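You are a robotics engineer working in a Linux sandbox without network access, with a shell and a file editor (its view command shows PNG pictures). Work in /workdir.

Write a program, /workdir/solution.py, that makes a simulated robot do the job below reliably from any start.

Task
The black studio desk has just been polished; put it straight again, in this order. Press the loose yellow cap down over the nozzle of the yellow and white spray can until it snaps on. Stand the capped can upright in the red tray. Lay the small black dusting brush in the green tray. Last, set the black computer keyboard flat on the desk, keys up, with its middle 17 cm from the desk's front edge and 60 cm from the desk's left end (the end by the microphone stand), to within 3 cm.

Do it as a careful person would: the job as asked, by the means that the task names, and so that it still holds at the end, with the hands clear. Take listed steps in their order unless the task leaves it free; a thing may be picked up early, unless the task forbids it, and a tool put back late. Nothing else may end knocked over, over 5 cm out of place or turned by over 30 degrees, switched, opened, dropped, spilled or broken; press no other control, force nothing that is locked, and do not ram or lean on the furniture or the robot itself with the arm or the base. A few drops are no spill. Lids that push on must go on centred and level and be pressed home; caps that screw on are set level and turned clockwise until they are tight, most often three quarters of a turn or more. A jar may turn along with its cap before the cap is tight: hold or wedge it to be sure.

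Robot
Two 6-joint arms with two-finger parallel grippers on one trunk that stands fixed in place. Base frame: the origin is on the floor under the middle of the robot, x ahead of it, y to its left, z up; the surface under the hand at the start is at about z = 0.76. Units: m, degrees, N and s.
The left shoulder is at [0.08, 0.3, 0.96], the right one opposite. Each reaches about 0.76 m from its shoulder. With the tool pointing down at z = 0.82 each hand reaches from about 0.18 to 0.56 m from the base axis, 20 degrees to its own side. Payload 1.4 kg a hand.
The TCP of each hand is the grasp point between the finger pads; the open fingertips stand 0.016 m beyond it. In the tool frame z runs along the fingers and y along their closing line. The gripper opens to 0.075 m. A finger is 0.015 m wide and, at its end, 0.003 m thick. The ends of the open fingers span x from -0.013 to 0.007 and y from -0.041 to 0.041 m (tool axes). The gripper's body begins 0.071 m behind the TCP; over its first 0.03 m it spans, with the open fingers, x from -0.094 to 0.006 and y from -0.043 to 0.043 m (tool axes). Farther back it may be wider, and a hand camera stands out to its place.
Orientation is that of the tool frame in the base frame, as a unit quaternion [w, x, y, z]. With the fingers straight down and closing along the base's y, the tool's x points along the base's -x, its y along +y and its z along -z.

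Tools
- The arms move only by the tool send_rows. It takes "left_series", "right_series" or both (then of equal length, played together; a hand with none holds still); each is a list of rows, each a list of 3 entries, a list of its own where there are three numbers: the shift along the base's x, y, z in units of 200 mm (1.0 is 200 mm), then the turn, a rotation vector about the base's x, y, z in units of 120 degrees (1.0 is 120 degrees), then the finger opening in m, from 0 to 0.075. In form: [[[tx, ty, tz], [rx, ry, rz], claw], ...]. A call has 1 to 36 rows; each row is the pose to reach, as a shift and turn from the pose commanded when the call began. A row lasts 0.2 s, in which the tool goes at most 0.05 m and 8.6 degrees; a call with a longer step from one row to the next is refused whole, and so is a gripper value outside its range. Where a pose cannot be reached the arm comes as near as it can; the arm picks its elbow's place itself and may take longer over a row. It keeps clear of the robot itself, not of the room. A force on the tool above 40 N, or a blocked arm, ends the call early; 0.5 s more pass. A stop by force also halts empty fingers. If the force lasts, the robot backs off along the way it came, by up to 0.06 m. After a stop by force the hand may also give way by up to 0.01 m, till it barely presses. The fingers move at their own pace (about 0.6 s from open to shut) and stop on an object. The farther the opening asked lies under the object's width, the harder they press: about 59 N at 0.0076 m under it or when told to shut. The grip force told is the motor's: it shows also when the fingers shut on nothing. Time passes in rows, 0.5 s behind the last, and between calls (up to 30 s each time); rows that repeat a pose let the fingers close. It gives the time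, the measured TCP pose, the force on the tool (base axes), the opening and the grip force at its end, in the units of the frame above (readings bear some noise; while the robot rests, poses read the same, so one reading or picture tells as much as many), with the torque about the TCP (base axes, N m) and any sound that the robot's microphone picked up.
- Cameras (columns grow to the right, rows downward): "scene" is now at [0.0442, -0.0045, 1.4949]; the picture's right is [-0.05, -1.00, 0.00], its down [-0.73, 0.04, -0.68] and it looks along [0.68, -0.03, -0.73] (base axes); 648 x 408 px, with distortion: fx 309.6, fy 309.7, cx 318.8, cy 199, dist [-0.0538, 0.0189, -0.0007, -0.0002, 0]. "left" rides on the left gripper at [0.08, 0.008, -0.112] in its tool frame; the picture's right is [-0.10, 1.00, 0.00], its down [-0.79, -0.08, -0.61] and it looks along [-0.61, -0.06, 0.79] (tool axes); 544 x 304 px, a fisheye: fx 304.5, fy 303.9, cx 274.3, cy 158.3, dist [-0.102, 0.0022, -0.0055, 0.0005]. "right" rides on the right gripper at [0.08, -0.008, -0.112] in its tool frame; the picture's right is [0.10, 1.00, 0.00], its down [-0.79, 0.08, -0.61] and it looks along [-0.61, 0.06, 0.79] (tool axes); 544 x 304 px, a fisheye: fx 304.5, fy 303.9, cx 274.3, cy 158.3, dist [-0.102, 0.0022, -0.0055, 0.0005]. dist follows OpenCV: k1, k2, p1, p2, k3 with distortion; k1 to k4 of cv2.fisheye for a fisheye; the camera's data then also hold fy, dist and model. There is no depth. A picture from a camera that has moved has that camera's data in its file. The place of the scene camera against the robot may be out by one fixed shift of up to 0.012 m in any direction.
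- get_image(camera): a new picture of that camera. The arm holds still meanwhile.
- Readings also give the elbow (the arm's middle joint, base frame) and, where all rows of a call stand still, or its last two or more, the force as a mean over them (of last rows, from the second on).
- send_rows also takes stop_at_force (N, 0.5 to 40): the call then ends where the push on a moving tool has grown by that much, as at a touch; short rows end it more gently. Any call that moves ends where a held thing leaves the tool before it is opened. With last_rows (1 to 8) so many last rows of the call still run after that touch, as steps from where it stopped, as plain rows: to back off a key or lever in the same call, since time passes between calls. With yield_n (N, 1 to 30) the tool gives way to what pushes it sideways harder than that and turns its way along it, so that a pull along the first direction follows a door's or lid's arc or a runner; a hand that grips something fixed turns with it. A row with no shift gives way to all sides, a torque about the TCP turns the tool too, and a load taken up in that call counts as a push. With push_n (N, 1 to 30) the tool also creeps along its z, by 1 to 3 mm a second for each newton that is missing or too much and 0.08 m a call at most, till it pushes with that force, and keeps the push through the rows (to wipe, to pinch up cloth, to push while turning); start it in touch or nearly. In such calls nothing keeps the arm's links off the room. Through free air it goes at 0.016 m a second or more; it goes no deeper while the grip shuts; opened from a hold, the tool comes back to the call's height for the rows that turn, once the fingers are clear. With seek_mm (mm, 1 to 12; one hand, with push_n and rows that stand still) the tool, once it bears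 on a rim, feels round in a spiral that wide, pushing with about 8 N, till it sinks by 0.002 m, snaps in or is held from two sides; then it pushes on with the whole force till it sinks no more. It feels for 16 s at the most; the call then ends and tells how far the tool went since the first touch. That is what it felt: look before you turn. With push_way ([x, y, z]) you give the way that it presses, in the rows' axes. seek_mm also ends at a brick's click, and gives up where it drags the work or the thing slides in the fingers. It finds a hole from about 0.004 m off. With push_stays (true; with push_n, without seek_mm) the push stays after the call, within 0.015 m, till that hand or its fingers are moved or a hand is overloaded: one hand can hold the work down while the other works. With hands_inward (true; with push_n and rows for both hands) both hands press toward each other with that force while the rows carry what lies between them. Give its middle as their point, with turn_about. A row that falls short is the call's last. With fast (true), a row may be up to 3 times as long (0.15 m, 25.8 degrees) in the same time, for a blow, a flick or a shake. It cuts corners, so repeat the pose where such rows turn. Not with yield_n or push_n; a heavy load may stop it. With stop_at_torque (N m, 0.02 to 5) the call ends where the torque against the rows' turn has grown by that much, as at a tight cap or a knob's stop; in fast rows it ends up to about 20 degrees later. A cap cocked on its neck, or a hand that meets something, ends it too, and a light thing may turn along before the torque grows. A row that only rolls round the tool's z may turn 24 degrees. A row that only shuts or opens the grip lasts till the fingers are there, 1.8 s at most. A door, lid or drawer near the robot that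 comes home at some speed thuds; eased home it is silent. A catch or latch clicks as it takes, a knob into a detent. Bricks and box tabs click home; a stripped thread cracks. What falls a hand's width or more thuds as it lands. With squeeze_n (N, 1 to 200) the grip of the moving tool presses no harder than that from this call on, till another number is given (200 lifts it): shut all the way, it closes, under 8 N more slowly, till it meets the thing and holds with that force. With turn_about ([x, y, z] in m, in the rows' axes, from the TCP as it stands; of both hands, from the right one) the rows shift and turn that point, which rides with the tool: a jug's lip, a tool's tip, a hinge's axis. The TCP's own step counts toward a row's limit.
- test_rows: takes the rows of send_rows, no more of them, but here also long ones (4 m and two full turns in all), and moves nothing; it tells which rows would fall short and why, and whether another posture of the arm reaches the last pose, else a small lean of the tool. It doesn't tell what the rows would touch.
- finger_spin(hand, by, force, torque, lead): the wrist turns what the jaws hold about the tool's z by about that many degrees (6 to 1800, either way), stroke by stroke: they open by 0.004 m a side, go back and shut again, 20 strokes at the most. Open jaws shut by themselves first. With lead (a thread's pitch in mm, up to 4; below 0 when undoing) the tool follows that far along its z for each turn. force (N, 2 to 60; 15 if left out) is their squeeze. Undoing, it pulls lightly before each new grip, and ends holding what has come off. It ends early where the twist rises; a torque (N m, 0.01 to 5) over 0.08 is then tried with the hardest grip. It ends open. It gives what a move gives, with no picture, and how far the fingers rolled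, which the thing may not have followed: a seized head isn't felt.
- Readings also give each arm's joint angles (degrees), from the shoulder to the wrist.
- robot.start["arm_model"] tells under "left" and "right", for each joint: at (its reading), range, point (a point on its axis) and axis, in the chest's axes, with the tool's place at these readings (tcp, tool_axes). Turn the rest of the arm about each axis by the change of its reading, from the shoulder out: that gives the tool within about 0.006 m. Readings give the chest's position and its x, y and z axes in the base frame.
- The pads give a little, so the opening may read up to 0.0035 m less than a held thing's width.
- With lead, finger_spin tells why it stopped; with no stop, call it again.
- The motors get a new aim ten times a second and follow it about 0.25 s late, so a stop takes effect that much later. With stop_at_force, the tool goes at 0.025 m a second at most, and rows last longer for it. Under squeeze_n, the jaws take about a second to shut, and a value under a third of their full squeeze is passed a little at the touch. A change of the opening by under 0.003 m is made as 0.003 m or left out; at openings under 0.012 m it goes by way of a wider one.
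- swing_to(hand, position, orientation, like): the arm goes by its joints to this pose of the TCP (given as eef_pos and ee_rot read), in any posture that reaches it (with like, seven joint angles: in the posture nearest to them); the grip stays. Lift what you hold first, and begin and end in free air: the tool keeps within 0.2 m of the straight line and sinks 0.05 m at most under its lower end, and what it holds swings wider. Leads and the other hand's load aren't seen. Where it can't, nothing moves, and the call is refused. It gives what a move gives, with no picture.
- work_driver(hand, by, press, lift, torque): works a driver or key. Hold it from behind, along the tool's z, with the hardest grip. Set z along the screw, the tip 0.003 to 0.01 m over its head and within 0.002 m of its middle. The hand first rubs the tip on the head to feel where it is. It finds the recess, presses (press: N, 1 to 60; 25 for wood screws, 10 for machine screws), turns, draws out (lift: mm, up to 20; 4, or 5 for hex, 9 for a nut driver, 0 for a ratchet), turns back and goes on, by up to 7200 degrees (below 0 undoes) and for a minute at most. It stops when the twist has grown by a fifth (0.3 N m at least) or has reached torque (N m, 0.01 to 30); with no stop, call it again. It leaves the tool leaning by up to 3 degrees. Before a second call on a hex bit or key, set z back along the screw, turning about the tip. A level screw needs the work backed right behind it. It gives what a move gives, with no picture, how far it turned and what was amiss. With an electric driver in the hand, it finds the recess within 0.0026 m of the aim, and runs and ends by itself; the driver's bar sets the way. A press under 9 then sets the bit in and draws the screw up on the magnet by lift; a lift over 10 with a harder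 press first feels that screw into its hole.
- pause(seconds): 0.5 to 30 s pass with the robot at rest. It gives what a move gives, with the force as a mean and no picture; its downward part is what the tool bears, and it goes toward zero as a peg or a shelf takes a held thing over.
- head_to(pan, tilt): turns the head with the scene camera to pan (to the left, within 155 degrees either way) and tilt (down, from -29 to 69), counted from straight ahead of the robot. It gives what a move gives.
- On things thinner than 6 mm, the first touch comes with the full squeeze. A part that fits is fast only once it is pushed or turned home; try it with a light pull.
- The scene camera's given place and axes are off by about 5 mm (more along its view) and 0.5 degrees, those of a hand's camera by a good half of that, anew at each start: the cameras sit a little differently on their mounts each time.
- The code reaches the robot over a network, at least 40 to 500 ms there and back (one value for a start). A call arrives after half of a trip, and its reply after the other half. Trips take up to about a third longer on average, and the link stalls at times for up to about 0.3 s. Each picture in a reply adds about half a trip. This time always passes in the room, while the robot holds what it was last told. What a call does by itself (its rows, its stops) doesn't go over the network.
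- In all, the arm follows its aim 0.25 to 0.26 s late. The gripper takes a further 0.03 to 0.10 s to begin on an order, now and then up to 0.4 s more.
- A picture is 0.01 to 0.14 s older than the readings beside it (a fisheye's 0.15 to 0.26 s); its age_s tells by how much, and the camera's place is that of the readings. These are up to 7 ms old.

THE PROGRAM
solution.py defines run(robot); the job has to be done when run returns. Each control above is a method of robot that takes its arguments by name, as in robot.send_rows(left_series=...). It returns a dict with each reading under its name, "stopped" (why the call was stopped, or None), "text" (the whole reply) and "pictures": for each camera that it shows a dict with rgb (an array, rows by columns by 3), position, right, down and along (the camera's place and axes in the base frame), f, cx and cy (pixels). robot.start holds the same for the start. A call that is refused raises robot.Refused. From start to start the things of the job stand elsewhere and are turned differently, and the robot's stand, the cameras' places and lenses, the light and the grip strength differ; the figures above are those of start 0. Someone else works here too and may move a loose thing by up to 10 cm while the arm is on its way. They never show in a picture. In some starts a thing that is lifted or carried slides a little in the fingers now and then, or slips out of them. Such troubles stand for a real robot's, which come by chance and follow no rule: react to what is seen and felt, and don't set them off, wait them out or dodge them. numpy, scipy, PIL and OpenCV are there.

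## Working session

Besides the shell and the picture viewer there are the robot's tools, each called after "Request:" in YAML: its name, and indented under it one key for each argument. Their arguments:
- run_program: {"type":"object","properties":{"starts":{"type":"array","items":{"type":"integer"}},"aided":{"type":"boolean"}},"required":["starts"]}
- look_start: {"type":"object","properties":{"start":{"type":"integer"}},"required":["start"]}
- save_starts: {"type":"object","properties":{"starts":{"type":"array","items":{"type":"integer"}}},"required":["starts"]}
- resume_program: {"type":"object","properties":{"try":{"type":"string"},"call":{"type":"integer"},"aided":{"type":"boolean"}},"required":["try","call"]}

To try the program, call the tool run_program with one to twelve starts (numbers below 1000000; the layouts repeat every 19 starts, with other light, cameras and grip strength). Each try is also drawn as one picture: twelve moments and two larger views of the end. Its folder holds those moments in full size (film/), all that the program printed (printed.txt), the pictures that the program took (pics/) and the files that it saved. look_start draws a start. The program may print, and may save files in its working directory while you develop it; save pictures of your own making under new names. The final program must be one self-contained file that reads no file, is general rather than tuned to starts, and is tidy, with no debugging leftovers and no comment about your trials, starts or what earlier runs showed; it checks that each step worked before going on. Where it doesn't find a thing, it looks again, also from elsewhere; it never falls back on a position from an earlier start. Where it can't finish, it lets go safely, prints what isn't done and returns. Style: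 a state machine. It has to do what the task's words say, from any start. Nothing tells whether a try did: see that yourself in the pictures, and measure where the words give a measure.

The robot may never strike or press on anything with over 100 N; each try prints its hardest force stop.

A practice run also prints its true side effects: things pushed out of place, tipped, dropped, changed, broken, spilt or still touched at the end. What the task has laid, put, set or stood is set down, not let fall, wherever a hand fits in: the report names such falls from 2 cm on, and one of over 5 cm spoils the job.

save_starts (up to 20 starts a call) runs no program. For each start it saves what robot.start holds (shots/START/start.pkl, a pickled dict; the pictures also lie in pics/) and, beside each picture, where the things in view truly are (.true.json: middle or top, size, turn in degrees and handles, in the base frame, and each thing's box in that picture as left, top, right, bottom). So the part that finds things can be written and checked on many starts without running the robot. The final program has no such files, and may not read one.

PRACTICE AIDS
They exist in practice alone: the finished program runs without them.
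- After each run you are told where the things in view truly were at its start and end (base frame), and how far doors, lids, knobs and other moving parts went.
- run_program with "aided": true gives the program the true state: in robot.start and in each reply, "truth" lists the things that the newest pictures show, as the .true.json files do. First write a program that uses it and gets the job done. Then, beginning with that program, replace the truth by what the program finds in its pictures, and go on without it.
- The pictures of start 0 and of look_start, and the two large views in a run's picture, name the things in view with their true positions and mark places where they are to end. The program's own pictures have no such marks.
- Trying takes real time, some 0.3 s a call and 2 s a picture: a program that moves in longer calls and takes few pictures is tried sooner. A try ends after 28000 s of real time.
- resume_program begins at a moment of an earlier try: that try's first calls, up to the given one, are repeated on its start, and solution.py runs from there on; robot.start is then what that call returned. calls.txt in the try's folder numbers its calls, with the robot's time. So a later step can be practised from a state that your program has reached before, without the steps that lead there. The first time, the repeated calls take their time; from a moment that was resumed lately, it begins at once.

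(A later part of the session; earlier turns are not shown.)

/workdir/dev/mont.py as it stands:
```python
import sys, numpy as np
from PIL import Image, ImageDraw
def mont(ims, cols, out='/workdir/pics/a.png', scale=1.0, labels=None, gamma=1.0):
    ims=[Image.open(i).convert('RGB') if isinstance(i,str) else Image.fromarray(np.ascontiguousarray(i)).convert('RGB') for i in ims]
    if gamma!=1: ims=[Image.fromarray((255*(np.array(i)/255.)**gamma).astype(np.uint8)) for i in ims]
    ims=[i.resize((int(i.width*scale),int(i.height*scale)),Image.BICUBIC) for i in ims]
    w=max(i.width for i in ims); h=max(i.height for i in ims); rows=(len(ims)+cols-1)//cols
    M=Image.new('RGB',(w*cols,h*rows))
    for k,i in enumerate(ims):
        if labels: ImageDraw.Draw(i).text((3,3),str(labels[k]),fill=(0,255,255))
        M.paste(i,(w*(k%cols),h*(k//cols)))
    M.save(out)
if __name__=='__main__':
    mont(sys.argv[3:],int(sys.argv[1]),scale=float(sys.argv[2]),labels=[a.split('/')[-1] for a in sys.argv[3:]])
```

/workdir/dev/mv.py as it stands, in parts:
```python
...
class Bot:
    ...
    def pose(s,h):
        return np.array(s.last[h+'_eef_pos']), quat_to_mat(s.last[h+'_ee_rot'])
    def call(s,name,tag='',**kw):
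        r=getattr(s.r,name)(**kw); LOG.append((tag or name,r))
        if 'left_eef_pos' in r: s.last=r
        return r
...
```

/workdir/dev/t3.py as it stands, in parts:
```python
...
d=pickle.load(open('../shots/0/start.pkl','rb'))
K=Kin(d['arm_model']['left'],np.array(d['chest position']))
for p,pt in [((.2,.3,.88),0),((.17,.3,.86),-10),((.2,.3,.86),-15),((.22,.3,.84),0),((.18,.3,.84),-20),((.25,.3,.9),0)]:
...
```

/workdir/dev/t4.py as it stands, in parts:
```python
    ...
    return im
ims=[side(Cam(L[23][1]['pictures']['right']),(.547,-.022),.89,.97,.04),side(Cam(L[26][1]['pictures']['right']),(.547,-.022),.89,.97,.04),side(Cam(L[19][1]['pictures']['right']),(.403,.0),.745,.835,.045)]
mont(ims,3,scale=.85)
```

View /workdir/pics/a.png

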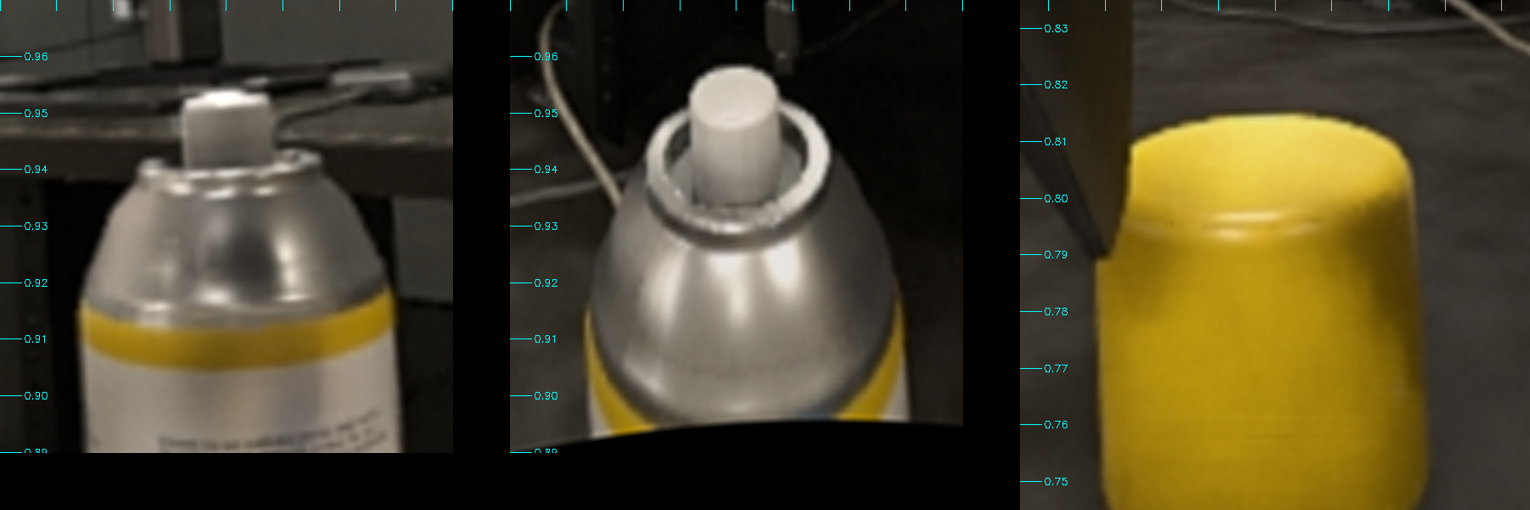

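```bash
cd /workdir/dev; cat > p1_geom.py <<'EOF'
import cv2
import numpy as np
from scipy.spatial.transform import Rotation

DESK_Z = 0.76
UP = np.array([0.0, 0.0, 1.0])


# ---------------------------------------------------------------- geometry

def unit(v):
    v = np.asarray(v, float)
    return v / (np.linalg.norm(v, axis=-1, keepdims=True) + 1e-12)


def turn(vector):
    """Rotation matrix of a rotation vector in radians."""
    return cv2.Rodrigues(np.asarray(vector, float))[0]


def turn_vector(matrix):
    return Rotation.from_matrix(matrix).as_rotvec()


def about_z(degrees):
    return turn(UP * np.radians(degrees))


def turn_onto(a, b):
    """Shortest rotation that takes direction a to direction b."""
    a, b = unit(a), unit(b)
    axis = np.cross(a, b)
    return turn(unit(axis) * np.arctan2(np.linalg.norm(axis), a @ b))


def wrap(degrees, period=360.0):
    return (degrees + period / 2) % period - period / 2


def heading(v):
    return float(np.degrees(np.arctan2(v[1], v[0])))


def level(degrees):
    """Horizontal unit vector with this heading."""
    return about_z(degrees)[:, 0]


def tool_axes(yaw, pitch=0.0):
    """Fingers down, then swung up by pitch toward the heading yaw."""
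    return about_z(yaw) @ turn([0.0, -np.radians(pitch), 0.0]) @ np.diag([-1.0, 1.0, -1.0])


class Pose:
    """A rigid placement: position p and axes R."""

    def __init__(self, p=(0, 0, 0), R=None):
        self.p = np.array(p, float)
        self.R = np.eye(3) if R is None else np.array(R, float)

    def __matmul__(self, other):
        return Pose(self.p + self.R @ other.p, self.R @ other.R)

    def inv(self):
        return Pose(-self.R.T @ self.p, self.R.T)

    def apply(self, points):
        return np.asarray(points, float) @ self.R.T + self.p

    def local(self, points):
        return (np.asarray(points, float) - self.p) @ self.R

    def shifted(self, by):
        return Pose(self.p + by, self.R)

    def nudged(self, delta):
        """Shifted by delta[:3] and turned by delta[3:] about its own origin, in base axes."""
        return Pose(self.p + delta[:3], turn(delta[3:]) @ self.R)

    def minus(self, other):
        return np.r_[self.p - other.p, turn_vector(self.R @ other.R.T)]

    @property
    def yaw(self):
        return heading(self.R[:, 0])

    @property
    def tilt(self):
        return float(np.degrees(np.arccos(np.clip(self.R[2, 2], -1, 1))))


def on_desk(x, y, yaw=0.0):
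    return Pose([x, y, DESK_Z], about_z(yaw))


def block(x, y, z):
    """Corners of the box with these coordinate ranges."""
    return np.array([[a, b, c] for a in x for b in y for c in z], float)


def lathe(profile, count=48):
    """Surface points of a solid of revolution, from (radius, height) pairs."""
    angle = np.linspace(0, 2 * np.pi, count, endpoint=False)
    return np.concatenate([np.c_[r * np.cos(angle), r * np.sin(angle), np.full(count, z)]
                           for r, z in profile])


class Kinematics:
    """One arm's joints, from the model that the robot tells at its start."""

    def __init__(self, model, chest):
        keep = np.linalg.norm(model["axis"], axis=1) > 0.5
        self.keep = keep
        self.rest = np.array(model["at"])[keep]
        self.range = np.array(model["range"])[keep]
        self.points = np.array(model["point"])[keep] + chest
        self.axes = unit(np.array(model["axis"])[keep])
        self.tool = Pose(np.array(model["tcp"]) + chest,
                         Rotation.from_matrix(np.array(model["tool_axes"]).T).as_matrix())

    def forward(self, q):
        """The tool's pose, the joints' places and the Jacobian."""
        link, points, axes = Pose(), [], []
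        for point, axis, angle in zip(self.points, self.axes, np.radians(q - self.rest)):
            points.append(link.apply(point))
            axes.append(link.R @ axis)
            R = turn(axis * angle)
            link = link @ Pose(point - R @ point, R)
        tool, points, axes = link @ self.tool, np.array(points), np.array(axes)
        return tool, points, np.vstack([np.cross(axes, tool.p - points).T, axes.T])

    def inverse(self, goal, q=None):
        """Joint angles that reach the pose, or None."""
        q = self.rest.copy() if q is None else np.array(q, float)
        weight = np.array([1, 1, 1, 0.2, 0.2, 0.2])
        for _ in range(40):
            tool, _, jacobian = self.forward(q)
            error = goal.minus(tool) * weight
            if np.linalg.norm(error) < 5e-4:
                return q
            jacobian = jacobian * weight[:, None]
            step = np.degrees(np.linalg.solve(jacobian.T @ jacobian + 1e-4 * np.eye(6), jacobian.T @ error))
            q = np.clip(q + step * min(1.0, 25 / (np.abs(step).max() + 1e-9)), *self.range.T)
        return None

    def slack(self, goal):
        """Degrees that the tightest joint has left at the pose; negative if out of reach."""
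        q = self.inverse(goal)
        if q is None:
            return -1.0
        return float(min((q - self.range[:, 0]).min(), (self.range[:, 1] - q).min(), (q[2] - 12) / 2))
EOF
cat > p2_vision.py <<'EOF'


# ---------------------------------------------------------------- pictures

class Movable:
    """Something whose pose a fit may change: near `prior`, within `spread` (m and radians)."""

    def __init__(self, pose, spread):
        self.pose = self.prior = pose
        self.spread = np.array(spread, float)
        self.cov = np.diag(self.spread ** 2)


def spread(xy, z, tilt, yaw):
    return np.r_[xy, xy, z, np.radians([tilt, tilt, yaw])]


FIXED = np.zeros(6)


class View(Movable):
    """A picture. Its pose is that of the camera's carrier: the tool, or the head camera itself."""

    def __init__(self, picture, carrier=None):
        axes = np.array([picture["right"], picture["down"], picture["along"]], float).T
        lens = Pose(picture["position"], Rotation.from_matrix(axes).as_matrix())
        self.told = carrier or lens
        super().__init__(self.told, FIXED)
        self.mount = self.told.inv() @ lens
        self.K = np.array([[picture["f"], 0, picture["cx"]],
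                           [0, picture.get("fy", picture["f"]), picture["cy"]], [0, 0, 1.0]])
        self.dist = np.array(picture["dist"], float)
        self.fisheye = picture["model"] == "fisheye"
        self.rgb = np.asarray(picture["rgb"])[..., :3].astype(np.float32)
        self.free = np.zeros(self.rgb.shape[:2], np.float32)
        self.free[2:-2, 2:-2] = 1
        if self.fisheye:
            v, u = np.indices(self.free.shape)
            self.free[np.hypot(u - picture["cx"], v - picture["cy"]) > 0.88 * picture["f"]] = 0
        self.layers = {}

    @property
    def lens(self):
        return self.pose @ self.mount

    def project(self, points):
        c, d = self.lens.local(points), self.dist
        if self.fisheye:
            r = np.hypot(c[..., 0], c[..., 1]) + 1e-12
            t = np.minimum(np.arctan2(r, c[..., 2]), 1.35)
            t2 = t * t
            k = t * (1 + t2 * (d[0] + t2 * (d[1] + t2 * (d[2] + t2 * d[3])))) / r
            x, y = c[..., 0] * k, c[..., 1] * k
        else:
            depth = np.maximum(c[..., 2], np.hypot(c[..., 0], c[..., 1]) / 1.9 + 1e-9)
            a, b = c[..., 0] / depth, c[..., 1] / depth
            r2 = a * a + b * b
            k = 1 + r2 * (d[0] + r2 * (d[1] + r2 * d[4]))
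            x = a * k + 2 * d[2] * a * b + d[3] * (r2 + 2 * a * a)
            y = b * k + d[2] * (r2 + 2 * b * b) + 2 * d[3] * a * b
        return np.stack([self.K[0, 0] * x + self.K[0, 2], self.K[1, 1] * y + self.K[1, 2]], -1)

    def rays(self, pixels):
        pixels = np.asarray(pixels, float).reshape(-1, 1, 2)
        undistort = cv2.fisheye.undistortPoints if self.fisheye else cv2.undistortPoints
        flat = undistort(pixels, self.K, self.dist).reshape(-1, 2)
        return unit(np.c_[flat, np.ones(len(flat))]) @ self.lens.R.T

    def at_height(self, pixels, z):
        rays, eye = self.rays(pixels), self.lens.p
        return eye + rays * ((z - eye[2]) / np.minimum(rays[:, 2], -1e-3))[:, None]

    def layer(self, name):
        """A one-channel picture in which things of one colour are bright."""
        if name not in self.layers:
            self.layers[name] = np.ascontiguousarray(LAYERS[name](*np.moveaxis(self.rgb, -1, 0)), np.float32)
        return self.layers[name]

    def paint_hull(self, mask, points, value, margin):
        """Fills the outline of a convex solid, widened by margin pixels."""
        ring = hull_points(points, self.lens.p)
        if ring is None:
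            return
        ring = np.concatenate(np.linspace(ring, np.roll(ring, -1, 0), 6, axis=1))
        outline = [np.round(self.project(ring)).astype(np.int32)]
        cv2.fillPoly(mask, outline, value)
        if margin:
            cv2.polylines(mask, outline, True, value, 2 * margin)


def ratio(a, b):
    return 255 * a / (b + 25)


LAYERS = {
    "grey": lambda r, g, b: 0.3 * r + 0.59 * g + 0.11 * b,
    "pale": lambda r, g, b: np.minimum(r, g),
    "yellow": lambda r, g, b: np.maximum(np.minimum(r, 1.25 * g) * 0.3 + np.minimum(g, r) * 0.7 - b, 0),
    "yellowish": lambda r, g, b: ratio(np.maximum(np.minimum(r, g) - b, 0), np.maximum(r, g)),
    "red": lambda r, g, b: ratio(np.maximum(r - np.maximum(g, b), 0), r + 25),
    "green": lambda r, g, b: ratio(np.maximum(g - 0.75 * r - 0.25 * b, 0), g + 25),
}


def sample(image, pixels):
    """Bilinear values of an image at an array of pixel positions; 0 outside it."""
    flat = np.ascontiguousarray(pixels, np.float32).reshape(-1, 2)
    count = len(flat)
    flat = np.concatenate([flat, np.zeros((-count % 1024, 2), np.float32)]).reshape(-1, 1024, 2)
    values = cv2.remap(image, flat, None, cv2.INTER_LINEAR) if count else np.zeros((0, 1024) + image.shape[2:])
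    return values.reshape((-1,) + image.shape[2:])[:count].reshape(pixels.shape[:-1] + image.shape[2:])


def hull_points(points, eye):
    """The points of a convex solid that form its outline as seen from eye, in order."""
    ahead = unit(points.mean(0) - eye)
    c = (points - eye) @ turn_onto(UP, ahead)
    if c[:, 2].min() < 1e-3:
        return None
    return points[cv2.convexHull((1000 * c[:, :2] / c[:, 2:]).astype(np.float32), returnPoints=False)[:, 0]]


# ---------------------------------------------------------------- edges and fitting

class Edge:
    """Points along an edge of a thing. In the named layer it is brighter on the side away from
    `outward` (sign 1), or on either side (sign 0)."""

    def __init__(self, points, tangents, outward, layer, contrast, sign=1, weight=1.0):
        self.points = points
        self.tangents = np.broadcast_to(tangents, points.shape)
        self.outward = np.broadcast_to(outward, points.shape)
        self.layer, self.contrast, self.sign, self.weight = layer, contrast, sign, weight

    def only(self, keep):
        return Edge(self.points[keep], self.tangents[keep], self.outward[keep],
                    self.layer, self.contrast, self.sign, self.weight)

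    def in_picture(self, view, pose):
        """The points in the base frame, their pixels and the outward normals there."""
        world = pose.apply(self.points)
        pixels = view.project(world)
        along = unit(view.project(world + 1e-4 * self.tangents @ pose.R.T) - pixels)
        normal = along[:, ::-1] * [1, -1]
        out = view.project(world + 1e-4 * self.outward @ pose.R.T) - pixels
        return world, pixels, normal * np.where((normal * out).sum(1) < 0, -1, 1)[:, None]


def line_edge(a, b, outward, *style, step=0.004, **more):
    a, b = np.array(a, float), np.array(b, float)
    count = max(2, int(np.linalg.norm(b - a) / step))
    return Edge(a + ((np.arange(count) + 0.5) / count)[:, None] * (b - a), unit(b - a), outward, *style, **more)


def arc_edge(radius, z, eye, outward, *style, half=62, **more):
    """The part of a ring round the z axis that faces the eye."""
    angle = np.radians(heading(eye) + np.linspace(-half, half, 17))
    c, s = np.cos(angle), np.sin(angle)
    return Edge(np.c_[radius * c, radius * s, np.full_like(c, z)], np.c_[-s, c, 0 * c], outward, *style, **more)


def outline_edge(solid, eye, *style, count=80, **more):
    ring = hull_points(solid, eye)
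    if ring is None:
        return Edge(np.zeros((0, 3)), UP, UP, *style, **more)
    ring = np.vstack([ring, ring[:1]])
    length = np.r_[0, np.cumsum(np.linalg.norm(np.diff(unit(ring - eye), axis=0), axis=1))]
    at = (np.arange(count) + 0.5) / count * length[-1]
    i = np.searchsorted(length, at) - 1
    part = (at - length[i]) / (length[i + 1] - length[i])
    points = ring[i] + part[:, None] * (ring[i + 1] - ring[i])
    return Edge(points, unit(ring[i + 1] - ring[i]), unit(points - solid.mean(0)), *style, **more)


class Thing(Movable):
    """A shape at a pose. After a fit, `seen` holds for each view the shares of its edges that
    were in sight and that lay on edges of the picture."""

    def __init__(self, shape, pose, spread=FIXED):
        super().__init__(pose, spread)
        self.shape = shape
        self.seen = {}

    def support(self, view):
        return self.seen.get(view, (0.0, 0.0))[1]

    def in_sight(self, view):
        return self.seen.get(view, (0.0, 0.0))[0]


def sight_mask(view, thing, things):
    """Where in the picture neither the robot nor a nearer thing hides this thing."""
    mask, eye = view.free.copy(), view.lens.p
    distance = np.linalg.norm(thing.pose.apply(thing.shape.middle) - eye)
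    for other in things:
        if other is not thing and other.shape.hides(thing.shape):
            nearer = np.linalg.norm(other.pose.apply(other.shape.middle) - eye) < distance
            if nearer or other.shape.covers(thing.shape):
                view.paint_hull(mask, other.pose.apply(other.shape.solid), 0, 2)
    return mask


def match_edge(view, pose, edge, mask, reach):
    """Seeks each point's edge within reach pixels along its normal."""
    world, pixels, normal = edge.in_picture(view, pose)
    steps = np.arange(-reach - 1.5, reach + 1.75, 0.5)
    line = pixels[:, None] + steps[None, :, None] * normal[:, None]
    values, clear = sample(view.layer(edge.layer), line), sample(mask, line) > 0.99
    fall = values[:, :-4] - values[:, 4:]
    fall = fall if edge.sign else np.abs(fall)
    clear = clear[:, :-4] & clear[:, 4:]
    peak = (fall[:, 1:-1] >= fall[:, :-2]) & (fall[:, 1:-1] > fall[:, 2:]) & clear[:, 1:-1]
    places = steps[3:-3]
    merit = peak * np.sqrt(np.maximum(fall[:, 1:-1], 0)) * np.exp(-0.5 * (places / (1.2 * reach)) ** 2)
    best, rows = merit.argmax(1), np.arange(len(world))
    before, top, after = fall[rows, best], fall[rows, best + 1], fall[rows, best + 2]
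    offset = places[best] + 0.25 * (before - after) / np.minimum(before - 2 * top + after, -1e-6)
    visible = clear[:, clear.shape[1] // 2]
    found = visible & (merit[rows, best] > 0) & (top > edge.contrast)
    strength = np.clip(top / (2.5 * edge.contrast), 0, 1) * found
    return world, pixels, normal, np.where(found, offset, 0.0), strength, visible


def fit(views, things, reaches=(8, 6, 4, 3, 2, 2)):
    """Moves the free poses of views and things until the things' edges lie on the pictures'."""
    movers = list(views) + list(things)
    slot = {id(m): slice(6 * i, 6 * i + 6) for i, m in enumerate(movers)}
    spreads = np.concatenate([m.spread for m in movers])
    free = spreads > 0
    for reach in reaches:
        rows, offsets, weights = [], [], []
        for view in views:
            for thing in things:
                mask, total, in_sight, on_edge = sight_mask(view, thing, things), 1e-9, 0, 0
                for edge in thing.shape.edges(thing.pose.local(view.lens.p)):
                    if not len(edge.points):
                        continue
                    world, pixels, normal, offset, strength, visible = match_edge(view, thing.pose, edge, mask, reach)
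                    total, in_sight = total + len(world), in_sight + visible.sum()
                    on_edge += ((strength > 0) & (np.abs(offset) < 1.25)).sum()
                    slope = ((view.project(world[:, None] + 1e-4 * np.eye(3)) - pixels[:, None])
                             * normal[:, None]).sum(2) / 1e-4
                    row = np.zeros((len(world), len(spreads)))
                    row[:, slot[id(thing)]] = np.c_[slope, np.cross(world - thing.pose.p, slope)]
                    row[:, slot[id(view)]] = -np.c_[slope, np.cross(world - view.pose.p, slope)]
                    rows.append(row[:, free])
                    offsets.append(offset)
                    weights.append(strength * edge.weight)
                thing.seen[view] = (in_sight / total, on_edge / max(in_sight, 1))
        if not rows or not free.any():
            return
        rows, offsets, weights = np.concatenate(rows), np.concatenate(offsets), np.concatenate(weights)
        away = np.concatenate([m.pose.minus(m.prior) for m in movers])[free]
        stiffness, step = 1 / spreads[free] ** 2, np.zeros(free.sum())
        noise = 0.7 + 0.25 * reach
        for width in (1.0, 0.5, 0.3, 0.25, 0.25):
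            w = weights / noise ** 2 / (1 + ((offsets - rows @ step) / (width * reach)) ** 2) ** 1.5
            information = rows.T @ (rows * w[:, None]) + np.diag(stiffness)
            step = np.linalg.solve(information, rows.T @ (w * offsets) - stiffness * away)
        delta, cov = np.zeros(len(spreads)), np.zeros((len(spreads),) * 2)
        delta[free], cov[np.ix_(free, free)] = step, np.linalg.inv(information)
        for m in movers:
            m.pose, m.cov = m.pose.nudged(delta[slot[id(m)]]), cov[slot[id(m)], slot[id(m)]]
EOF
cat > p3_shapes.py <<'EOF'


# ---------------------------------------------------------------- the things' shapes

class Shape:
    """A convex solid whose origin is the middle of its underside."""
    opaque = True

    def __init__(self, solid):
        self.solid = solid
        self.middle = (solid.min(0) + solid.max(0)) / 2

    def hides(self, other):
        return self.opaque

    def covers(self, other):
        return False


class Cap(Shape):
    radius, top_radius, height, corner = 0.0285, 0.0275, 0.046, 0.003

    def __init__(self):
        arc = np.radians([0, 30, 60, 90])
        rounding = np.c_[self.top_radius - self.corner * (1 - np.cos(arc)),
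                         self.height - self.corner * (1 - np.sin(arc))]
        super().__init__(lathe([(self.radius, 0.0), *rounding]))

    def edges(self, eye):
        return [outline_edge(self.solid, eye, "yellow", 12)]

    def covers(self, other):
        return isinstance(other, Can)


class Can(Shape):
    radius, foot, band, shoulder, height = 0.028, 0.002, 0.150, 0.158, 0.195

    def __init__(self):
        self.body = lathe([(self.radius, self.foot), (self.radius, self.shoulder)])
        super().__init__(np.vstack([self.body, lathe([(0.023, 0.172), (0.016, 0.184), (0.008, self.height)])]))

    def edges(self, eye):
        outline = outline_edge(self.body, eye, "pale", 10, count=120)
        return [outline.only(outline.points[:, 2] < self.shoulder - 0.002),
                arc_edge(self.radius, self.band, eye, -UP, "yellowish", 15),
                arc_edge(self.radius, self.shoulder, eye, UP, "yellowish", 15)]


class Tray(Shape):
    opaque = False
    wall, height, floor = 0.003, 0.03, 0.003

    def __init__(self, length, width, colour):
        self.length, self.width, self.colour = length, width, colour
        x, y = length / 2 + self.wall, width / 2 + self.wall
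        super().__init__(block((-x, x), (-y, y), (0, self.height)))

    def edges(self, eye):
        return [outline_edge(self.solid, eye, self.colour, 10)]
EOF
cat > lib.py <<'EOF'
import pickle, json, glob, os, sys
for f in ('p1_geom.py','p2_vision.py','p3_shapes.py','p4_find.py'):
    f=os.path.join('/workdir/dev',f)
    if os.path.exists(f): exec(compile(open(f).read(),f,'exec'))
from mont import mont
np.set_printoptions(precision=4, suppress=True, linewidth=200)
def tool_of(r,h):
    w,x,y,z=r[h+'_ee_rot']; return Pose(r[h+'_eef_pos'],Rotation.from_quat([x,y,z,w]).as_matrix())
def load_views(path):
    L=pickle.load(open(path,'rb')); out={}; last=None
    for i,(t,r) in enumerate(L):
        if 'left_eef_pos' in r: last=r
        for c,p in (r.get('pictures') or {}).items():
            v=View(p,None if c=='scene' else tool_of(last,c)); v.name=c; v.reading=last; v.tag=t; v.truth=r.get('truth')
            out[(i,c) if i==0 else i]=v
    return out,L
def draw(view,things,S=2,crop=None,gamma=.7,mask=False):
    im=cv2.resize((255*(view.rgb/255)**gamma).astype(np.uint8),None,fx=S,fy=S,interpolation=cv2.INTER_CUBIC)
    if mask:
        cs,_=cv2.findContours(cv2.resize((view.free<.5).astype(np.uint8),None,fx=S,fy=S,interpolation=cv2.INTER_NEAREST),cv2.RETR_LIST,cv2.CHAIN_APPROX_NONE)
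        cv2.drawContours(im,cs,-1,(255,0,255),1)
    for th in things:
        m=sight_mask(view,th,things)
        for e in th.shape.edges(th.pose.local(view.lens.p)):
            if not len(e.points): continue
            w,px,n,off,st,vis=match_edge(view,th.pose,e,m,2)
            for p,o,s,v in zip(px,off,st,vis):
                col=(90,90,255) if not v else (0,255,255) if s>0 and abs(o)<1.25 else (255,0,0)
                q=((p+.5)*S-.5)
                if np.abs(q).max()<1e4: cv2.circle(im,tuple(int(a) for a in (q*16).round()),14,col,-1,cv2.LINE_AA,4)
    if crop: im=im[int(crop[1]*S):int(crop[3]*S),int(crop[0]*S):int(crop[2]*S)]
    return im
def pr(d): return np.r_[d[:3]*1000,np.degrees(d[3:])].round(1)
EOF
cat > t5.py <<'EOF'
from lib import *
V,L=load_views('../runs/003_start0/log.pkl')
ims=[]
for i in (4,13,15,17,21,30):
    v=V[i]; v.spread=spread(.01,.01,.7,.7) if v.name=='scene' else spread(.008,.008,3,3)
    if v.name!='scene':
        v.free[232:]=0
        cv2.fillPoly(v.free,[np.array([[198,105],[205,115],[195,240],[80,240]]),np.array([[352,118],[360,118],[460,240],[340,240]])],0)
    T=[Thing(Cap(),on_desk(.403,.002),spread(.005,0,0,0)),Thing(Can(),on_desk(.547,-.022)),Thing(Tray(.092,.072,'red'),on_desk(.53,-.13,90)),Thing(Tray(.112,.072,'green'),on_desk(.48,-.25,0))]
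    fit([v],T,(16,14,10,8,6,4,3,2,2))
    print(i,pr(v.pose.minus(v.told)),T[0].pose.p,[np.round(t.seen[v],2) for t in T])
    ims.append(draw(v,T,1.5) if v.name!='scene' else draw(v,T,4,(280,140,484,254)))
mont(ims,2)
EOF
python3 t5.py
```

```text
4 [-9.2  5.8 -7.8 -0.  -0.1  0.6] [ 0.4019 -0.0015  0.76  ] [array([1., 1.]), array([1.  , 0.86]), array([1.  , 0.86]), array([1., 1.])]
13 [-2.7 -2.1 -7.4  3.2 -2.  -1.5] [0.4031 0.0037 0.76  ] [array([1.  , 0.75]), array([0., 0.]), array([0.77, 0.92]), array([0.84, 0.87])]
15 [-1.4 -3.4 -1.9  2.6  0.4 -1. ] [0.4027 0.0023 0.76  ] [array([1.  , 0.75]), array([0.79, 0.88]), array([0.9 , 0.76]), array([0.74, 0.8 ])]
17 [-0.6 -3.7 -2.1  1.6  1.1 -0.5] [ 0.4019 -0.0003  0.76  ] [array([1.  , 0.74]), array([0.31, 0.93]), array([1.  , 0.65]), array([0.35, 0.89])]
21 [ 1.6 -7.  -1.8  2.7  1.3  2.8] [ 0.4012 -0.0032  0.76  ] [array([0.46, 1.  ]), array([1.  , 0.84]), array([0.51, 0.34]), array([0.01, 0.  ])]
30 [ 1.5  1.7  2.4  2.   0.8 -1.9] [0.4005 0.0018 0.76  ] [array([0.81, 0.74]), array([0.65, 0.73]), array([0.92, 0.91]), array([0.49, 0.67])]
```

View /workdir/pics/a.png

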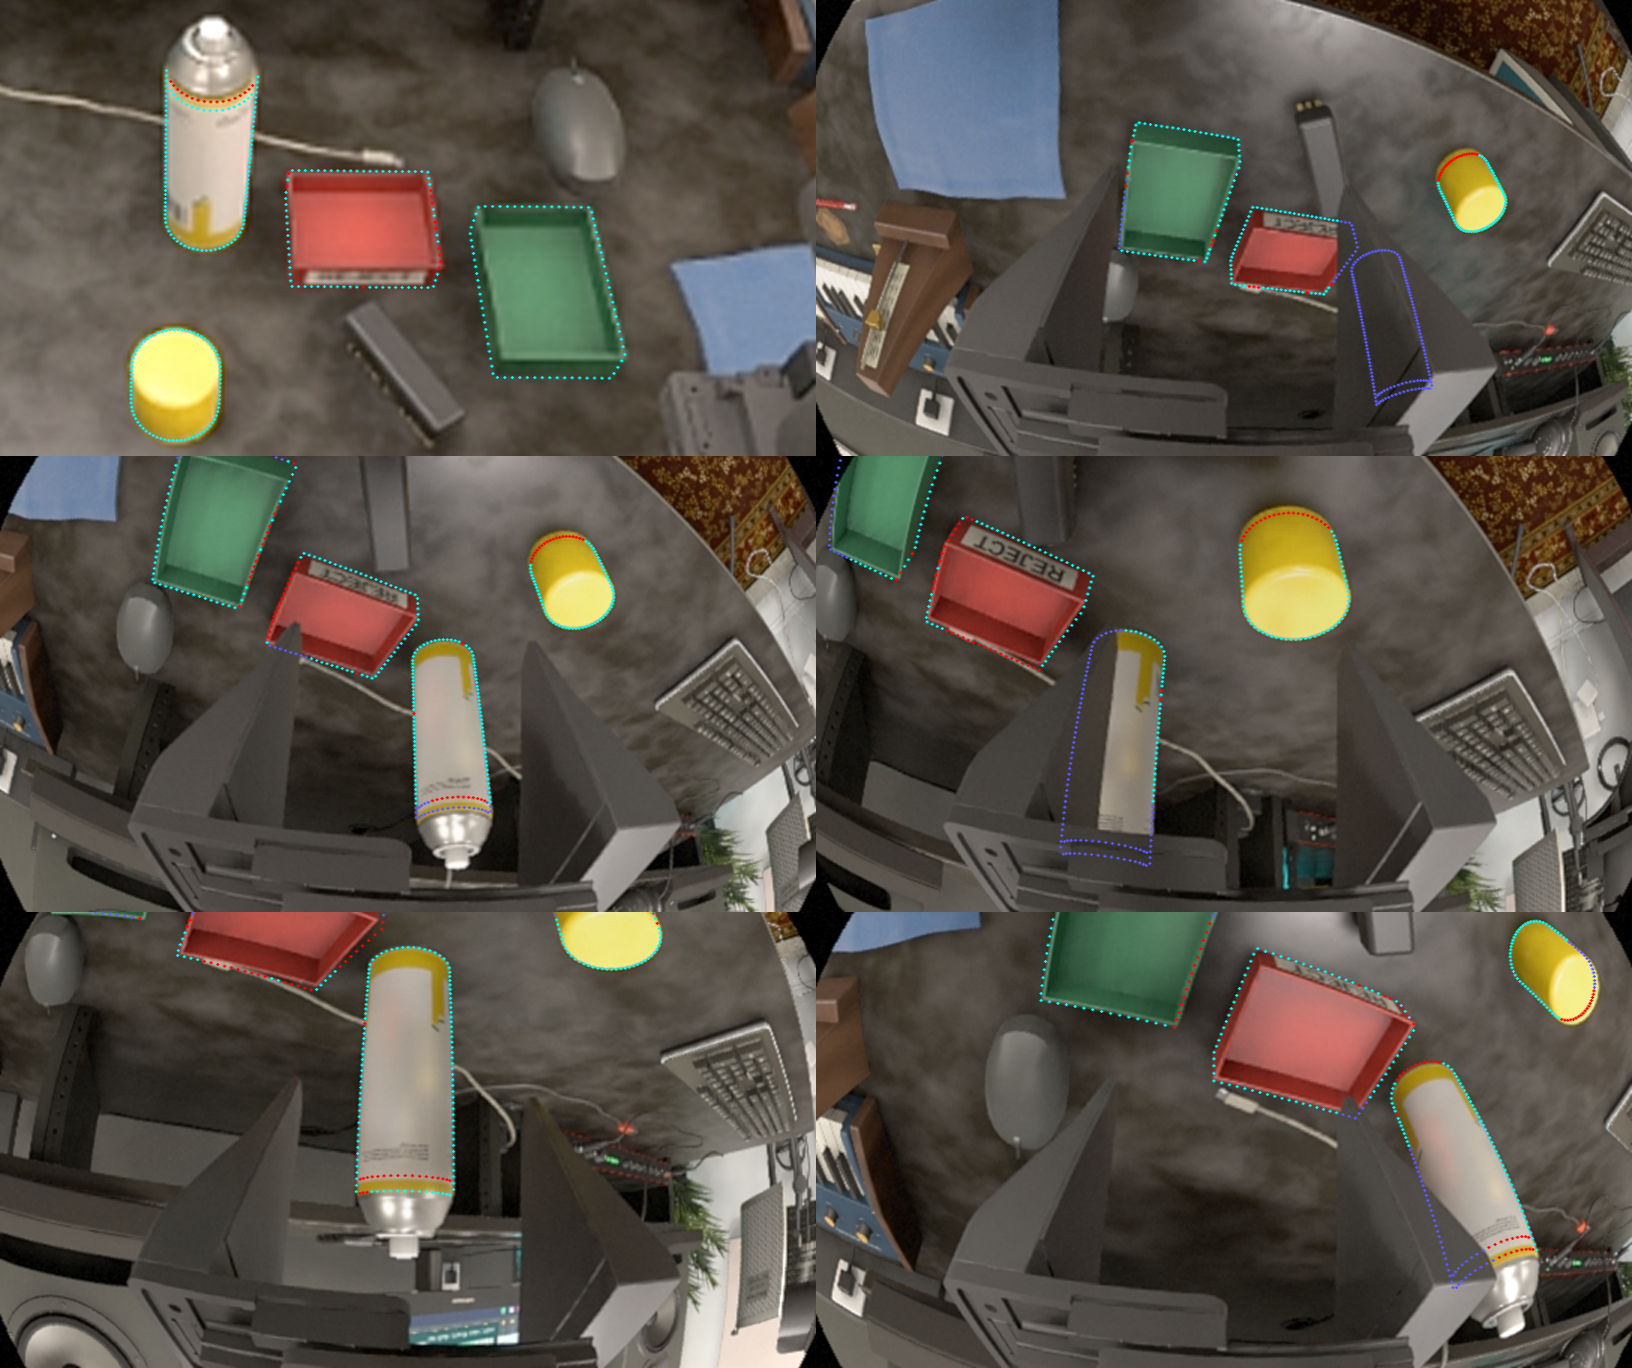

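```bash
cd /workdir/dev; cat > t6.py <<'EOF'
from lib import *
V,L=load_views('../runs/003_start0/log.pkl')
ims=[]
for i in (44,13):
    v=V[i]; im=draw(v,[],2,gamma=.5)
    for u in range(0,544,50): cv2.putText(im,str(u),(2*u,600),0,.4,(0,255,255)); cv2.line(im,(2*u,580),(2*u,590),(0,255,255))
    for u in range(0,304,50): cv2.putText(im,str(u),(12,2*u+4),0,.4,(0,255,255)); cv2.line(im,(0,2*u),(10,2*u),(0,255,255))
    v.pose=Pose()
    for s in (-1,1):
        for P in ([0,.0375*s,.016],[0,.0375*s,0],[0,.0375*s,-.071],[.01,.0375*s,-.071],[.02,.0375*s,-.071],[.02,.06*s,-.071],[0,.06*s,-.071]):
            q=v.project(np.array(P))*2; cv2.circle(im,(int(q[0]),int(q[1])),3,(255,255,0),-1)
    ims.append(im[150:]); print(v.mount.p)
mont(ims,1)
EOF
python3 t6.py
```

```text
[ 0.0804  0.0079 -0.1111]
[ 0.0799 -0.007  -0.1106]
```

View /workdir/pics/a.png

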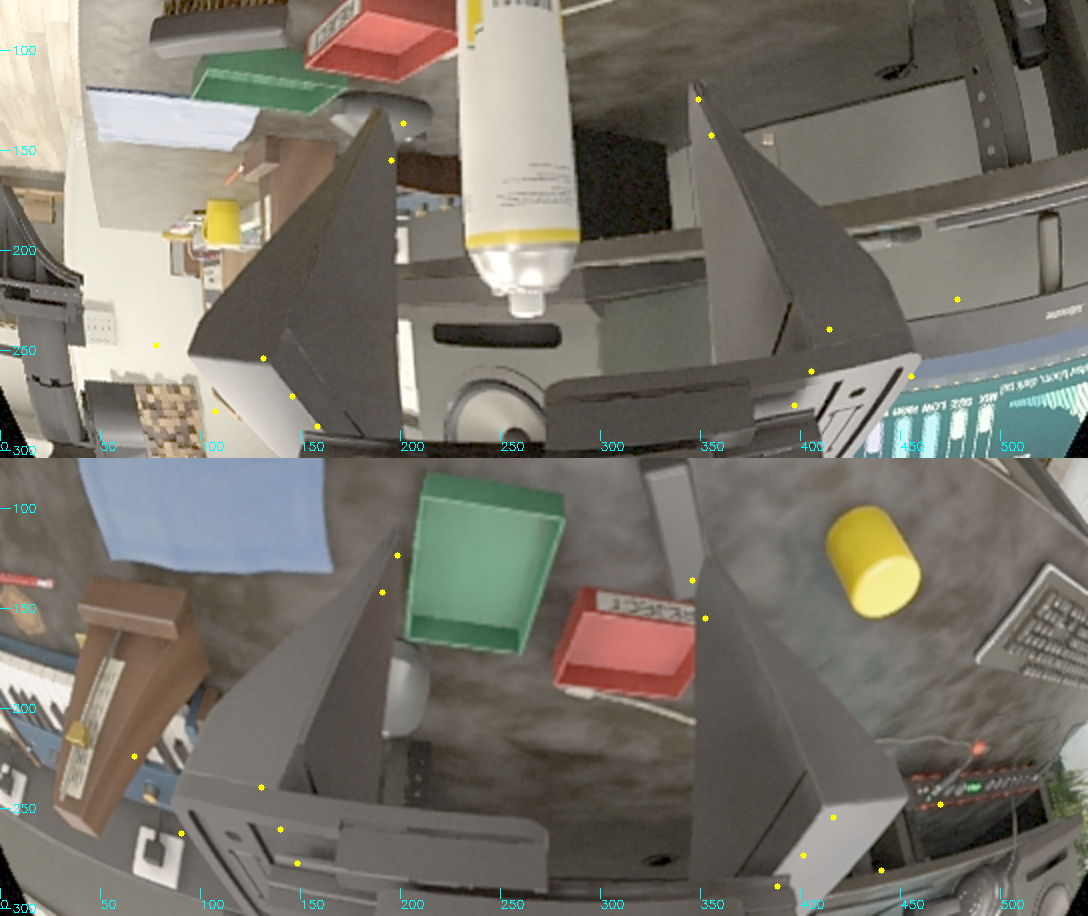

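```bash
cd /workdir/dev; cat > t7.py <<'EOF'
from lib import *
V,L=load_views('../runs/003_start0/log.pkl')
ims=[draw(V[38],[],4,(150,100,330,210),gamma=.5),draw(V[36],[],4,(250,20,430,130),gamma=.5),draw(V[34],[],4,(200,0,380,125),gamma=.5),draw(V[48],[],2.4,(150,0,450,200),gamma=.6)]
V2,_=load_views('../runs/002_start0/log.pkl')
ims+= [draw(V2[21],[],3.5,(200,130,405,275),gamma=.6),draw(V2[(0,'left')],[],2,(180,0,540,200),gamma=.6)]
mont(ims,2)
EOF
python3 t7.py
```

```text
(no output)
```

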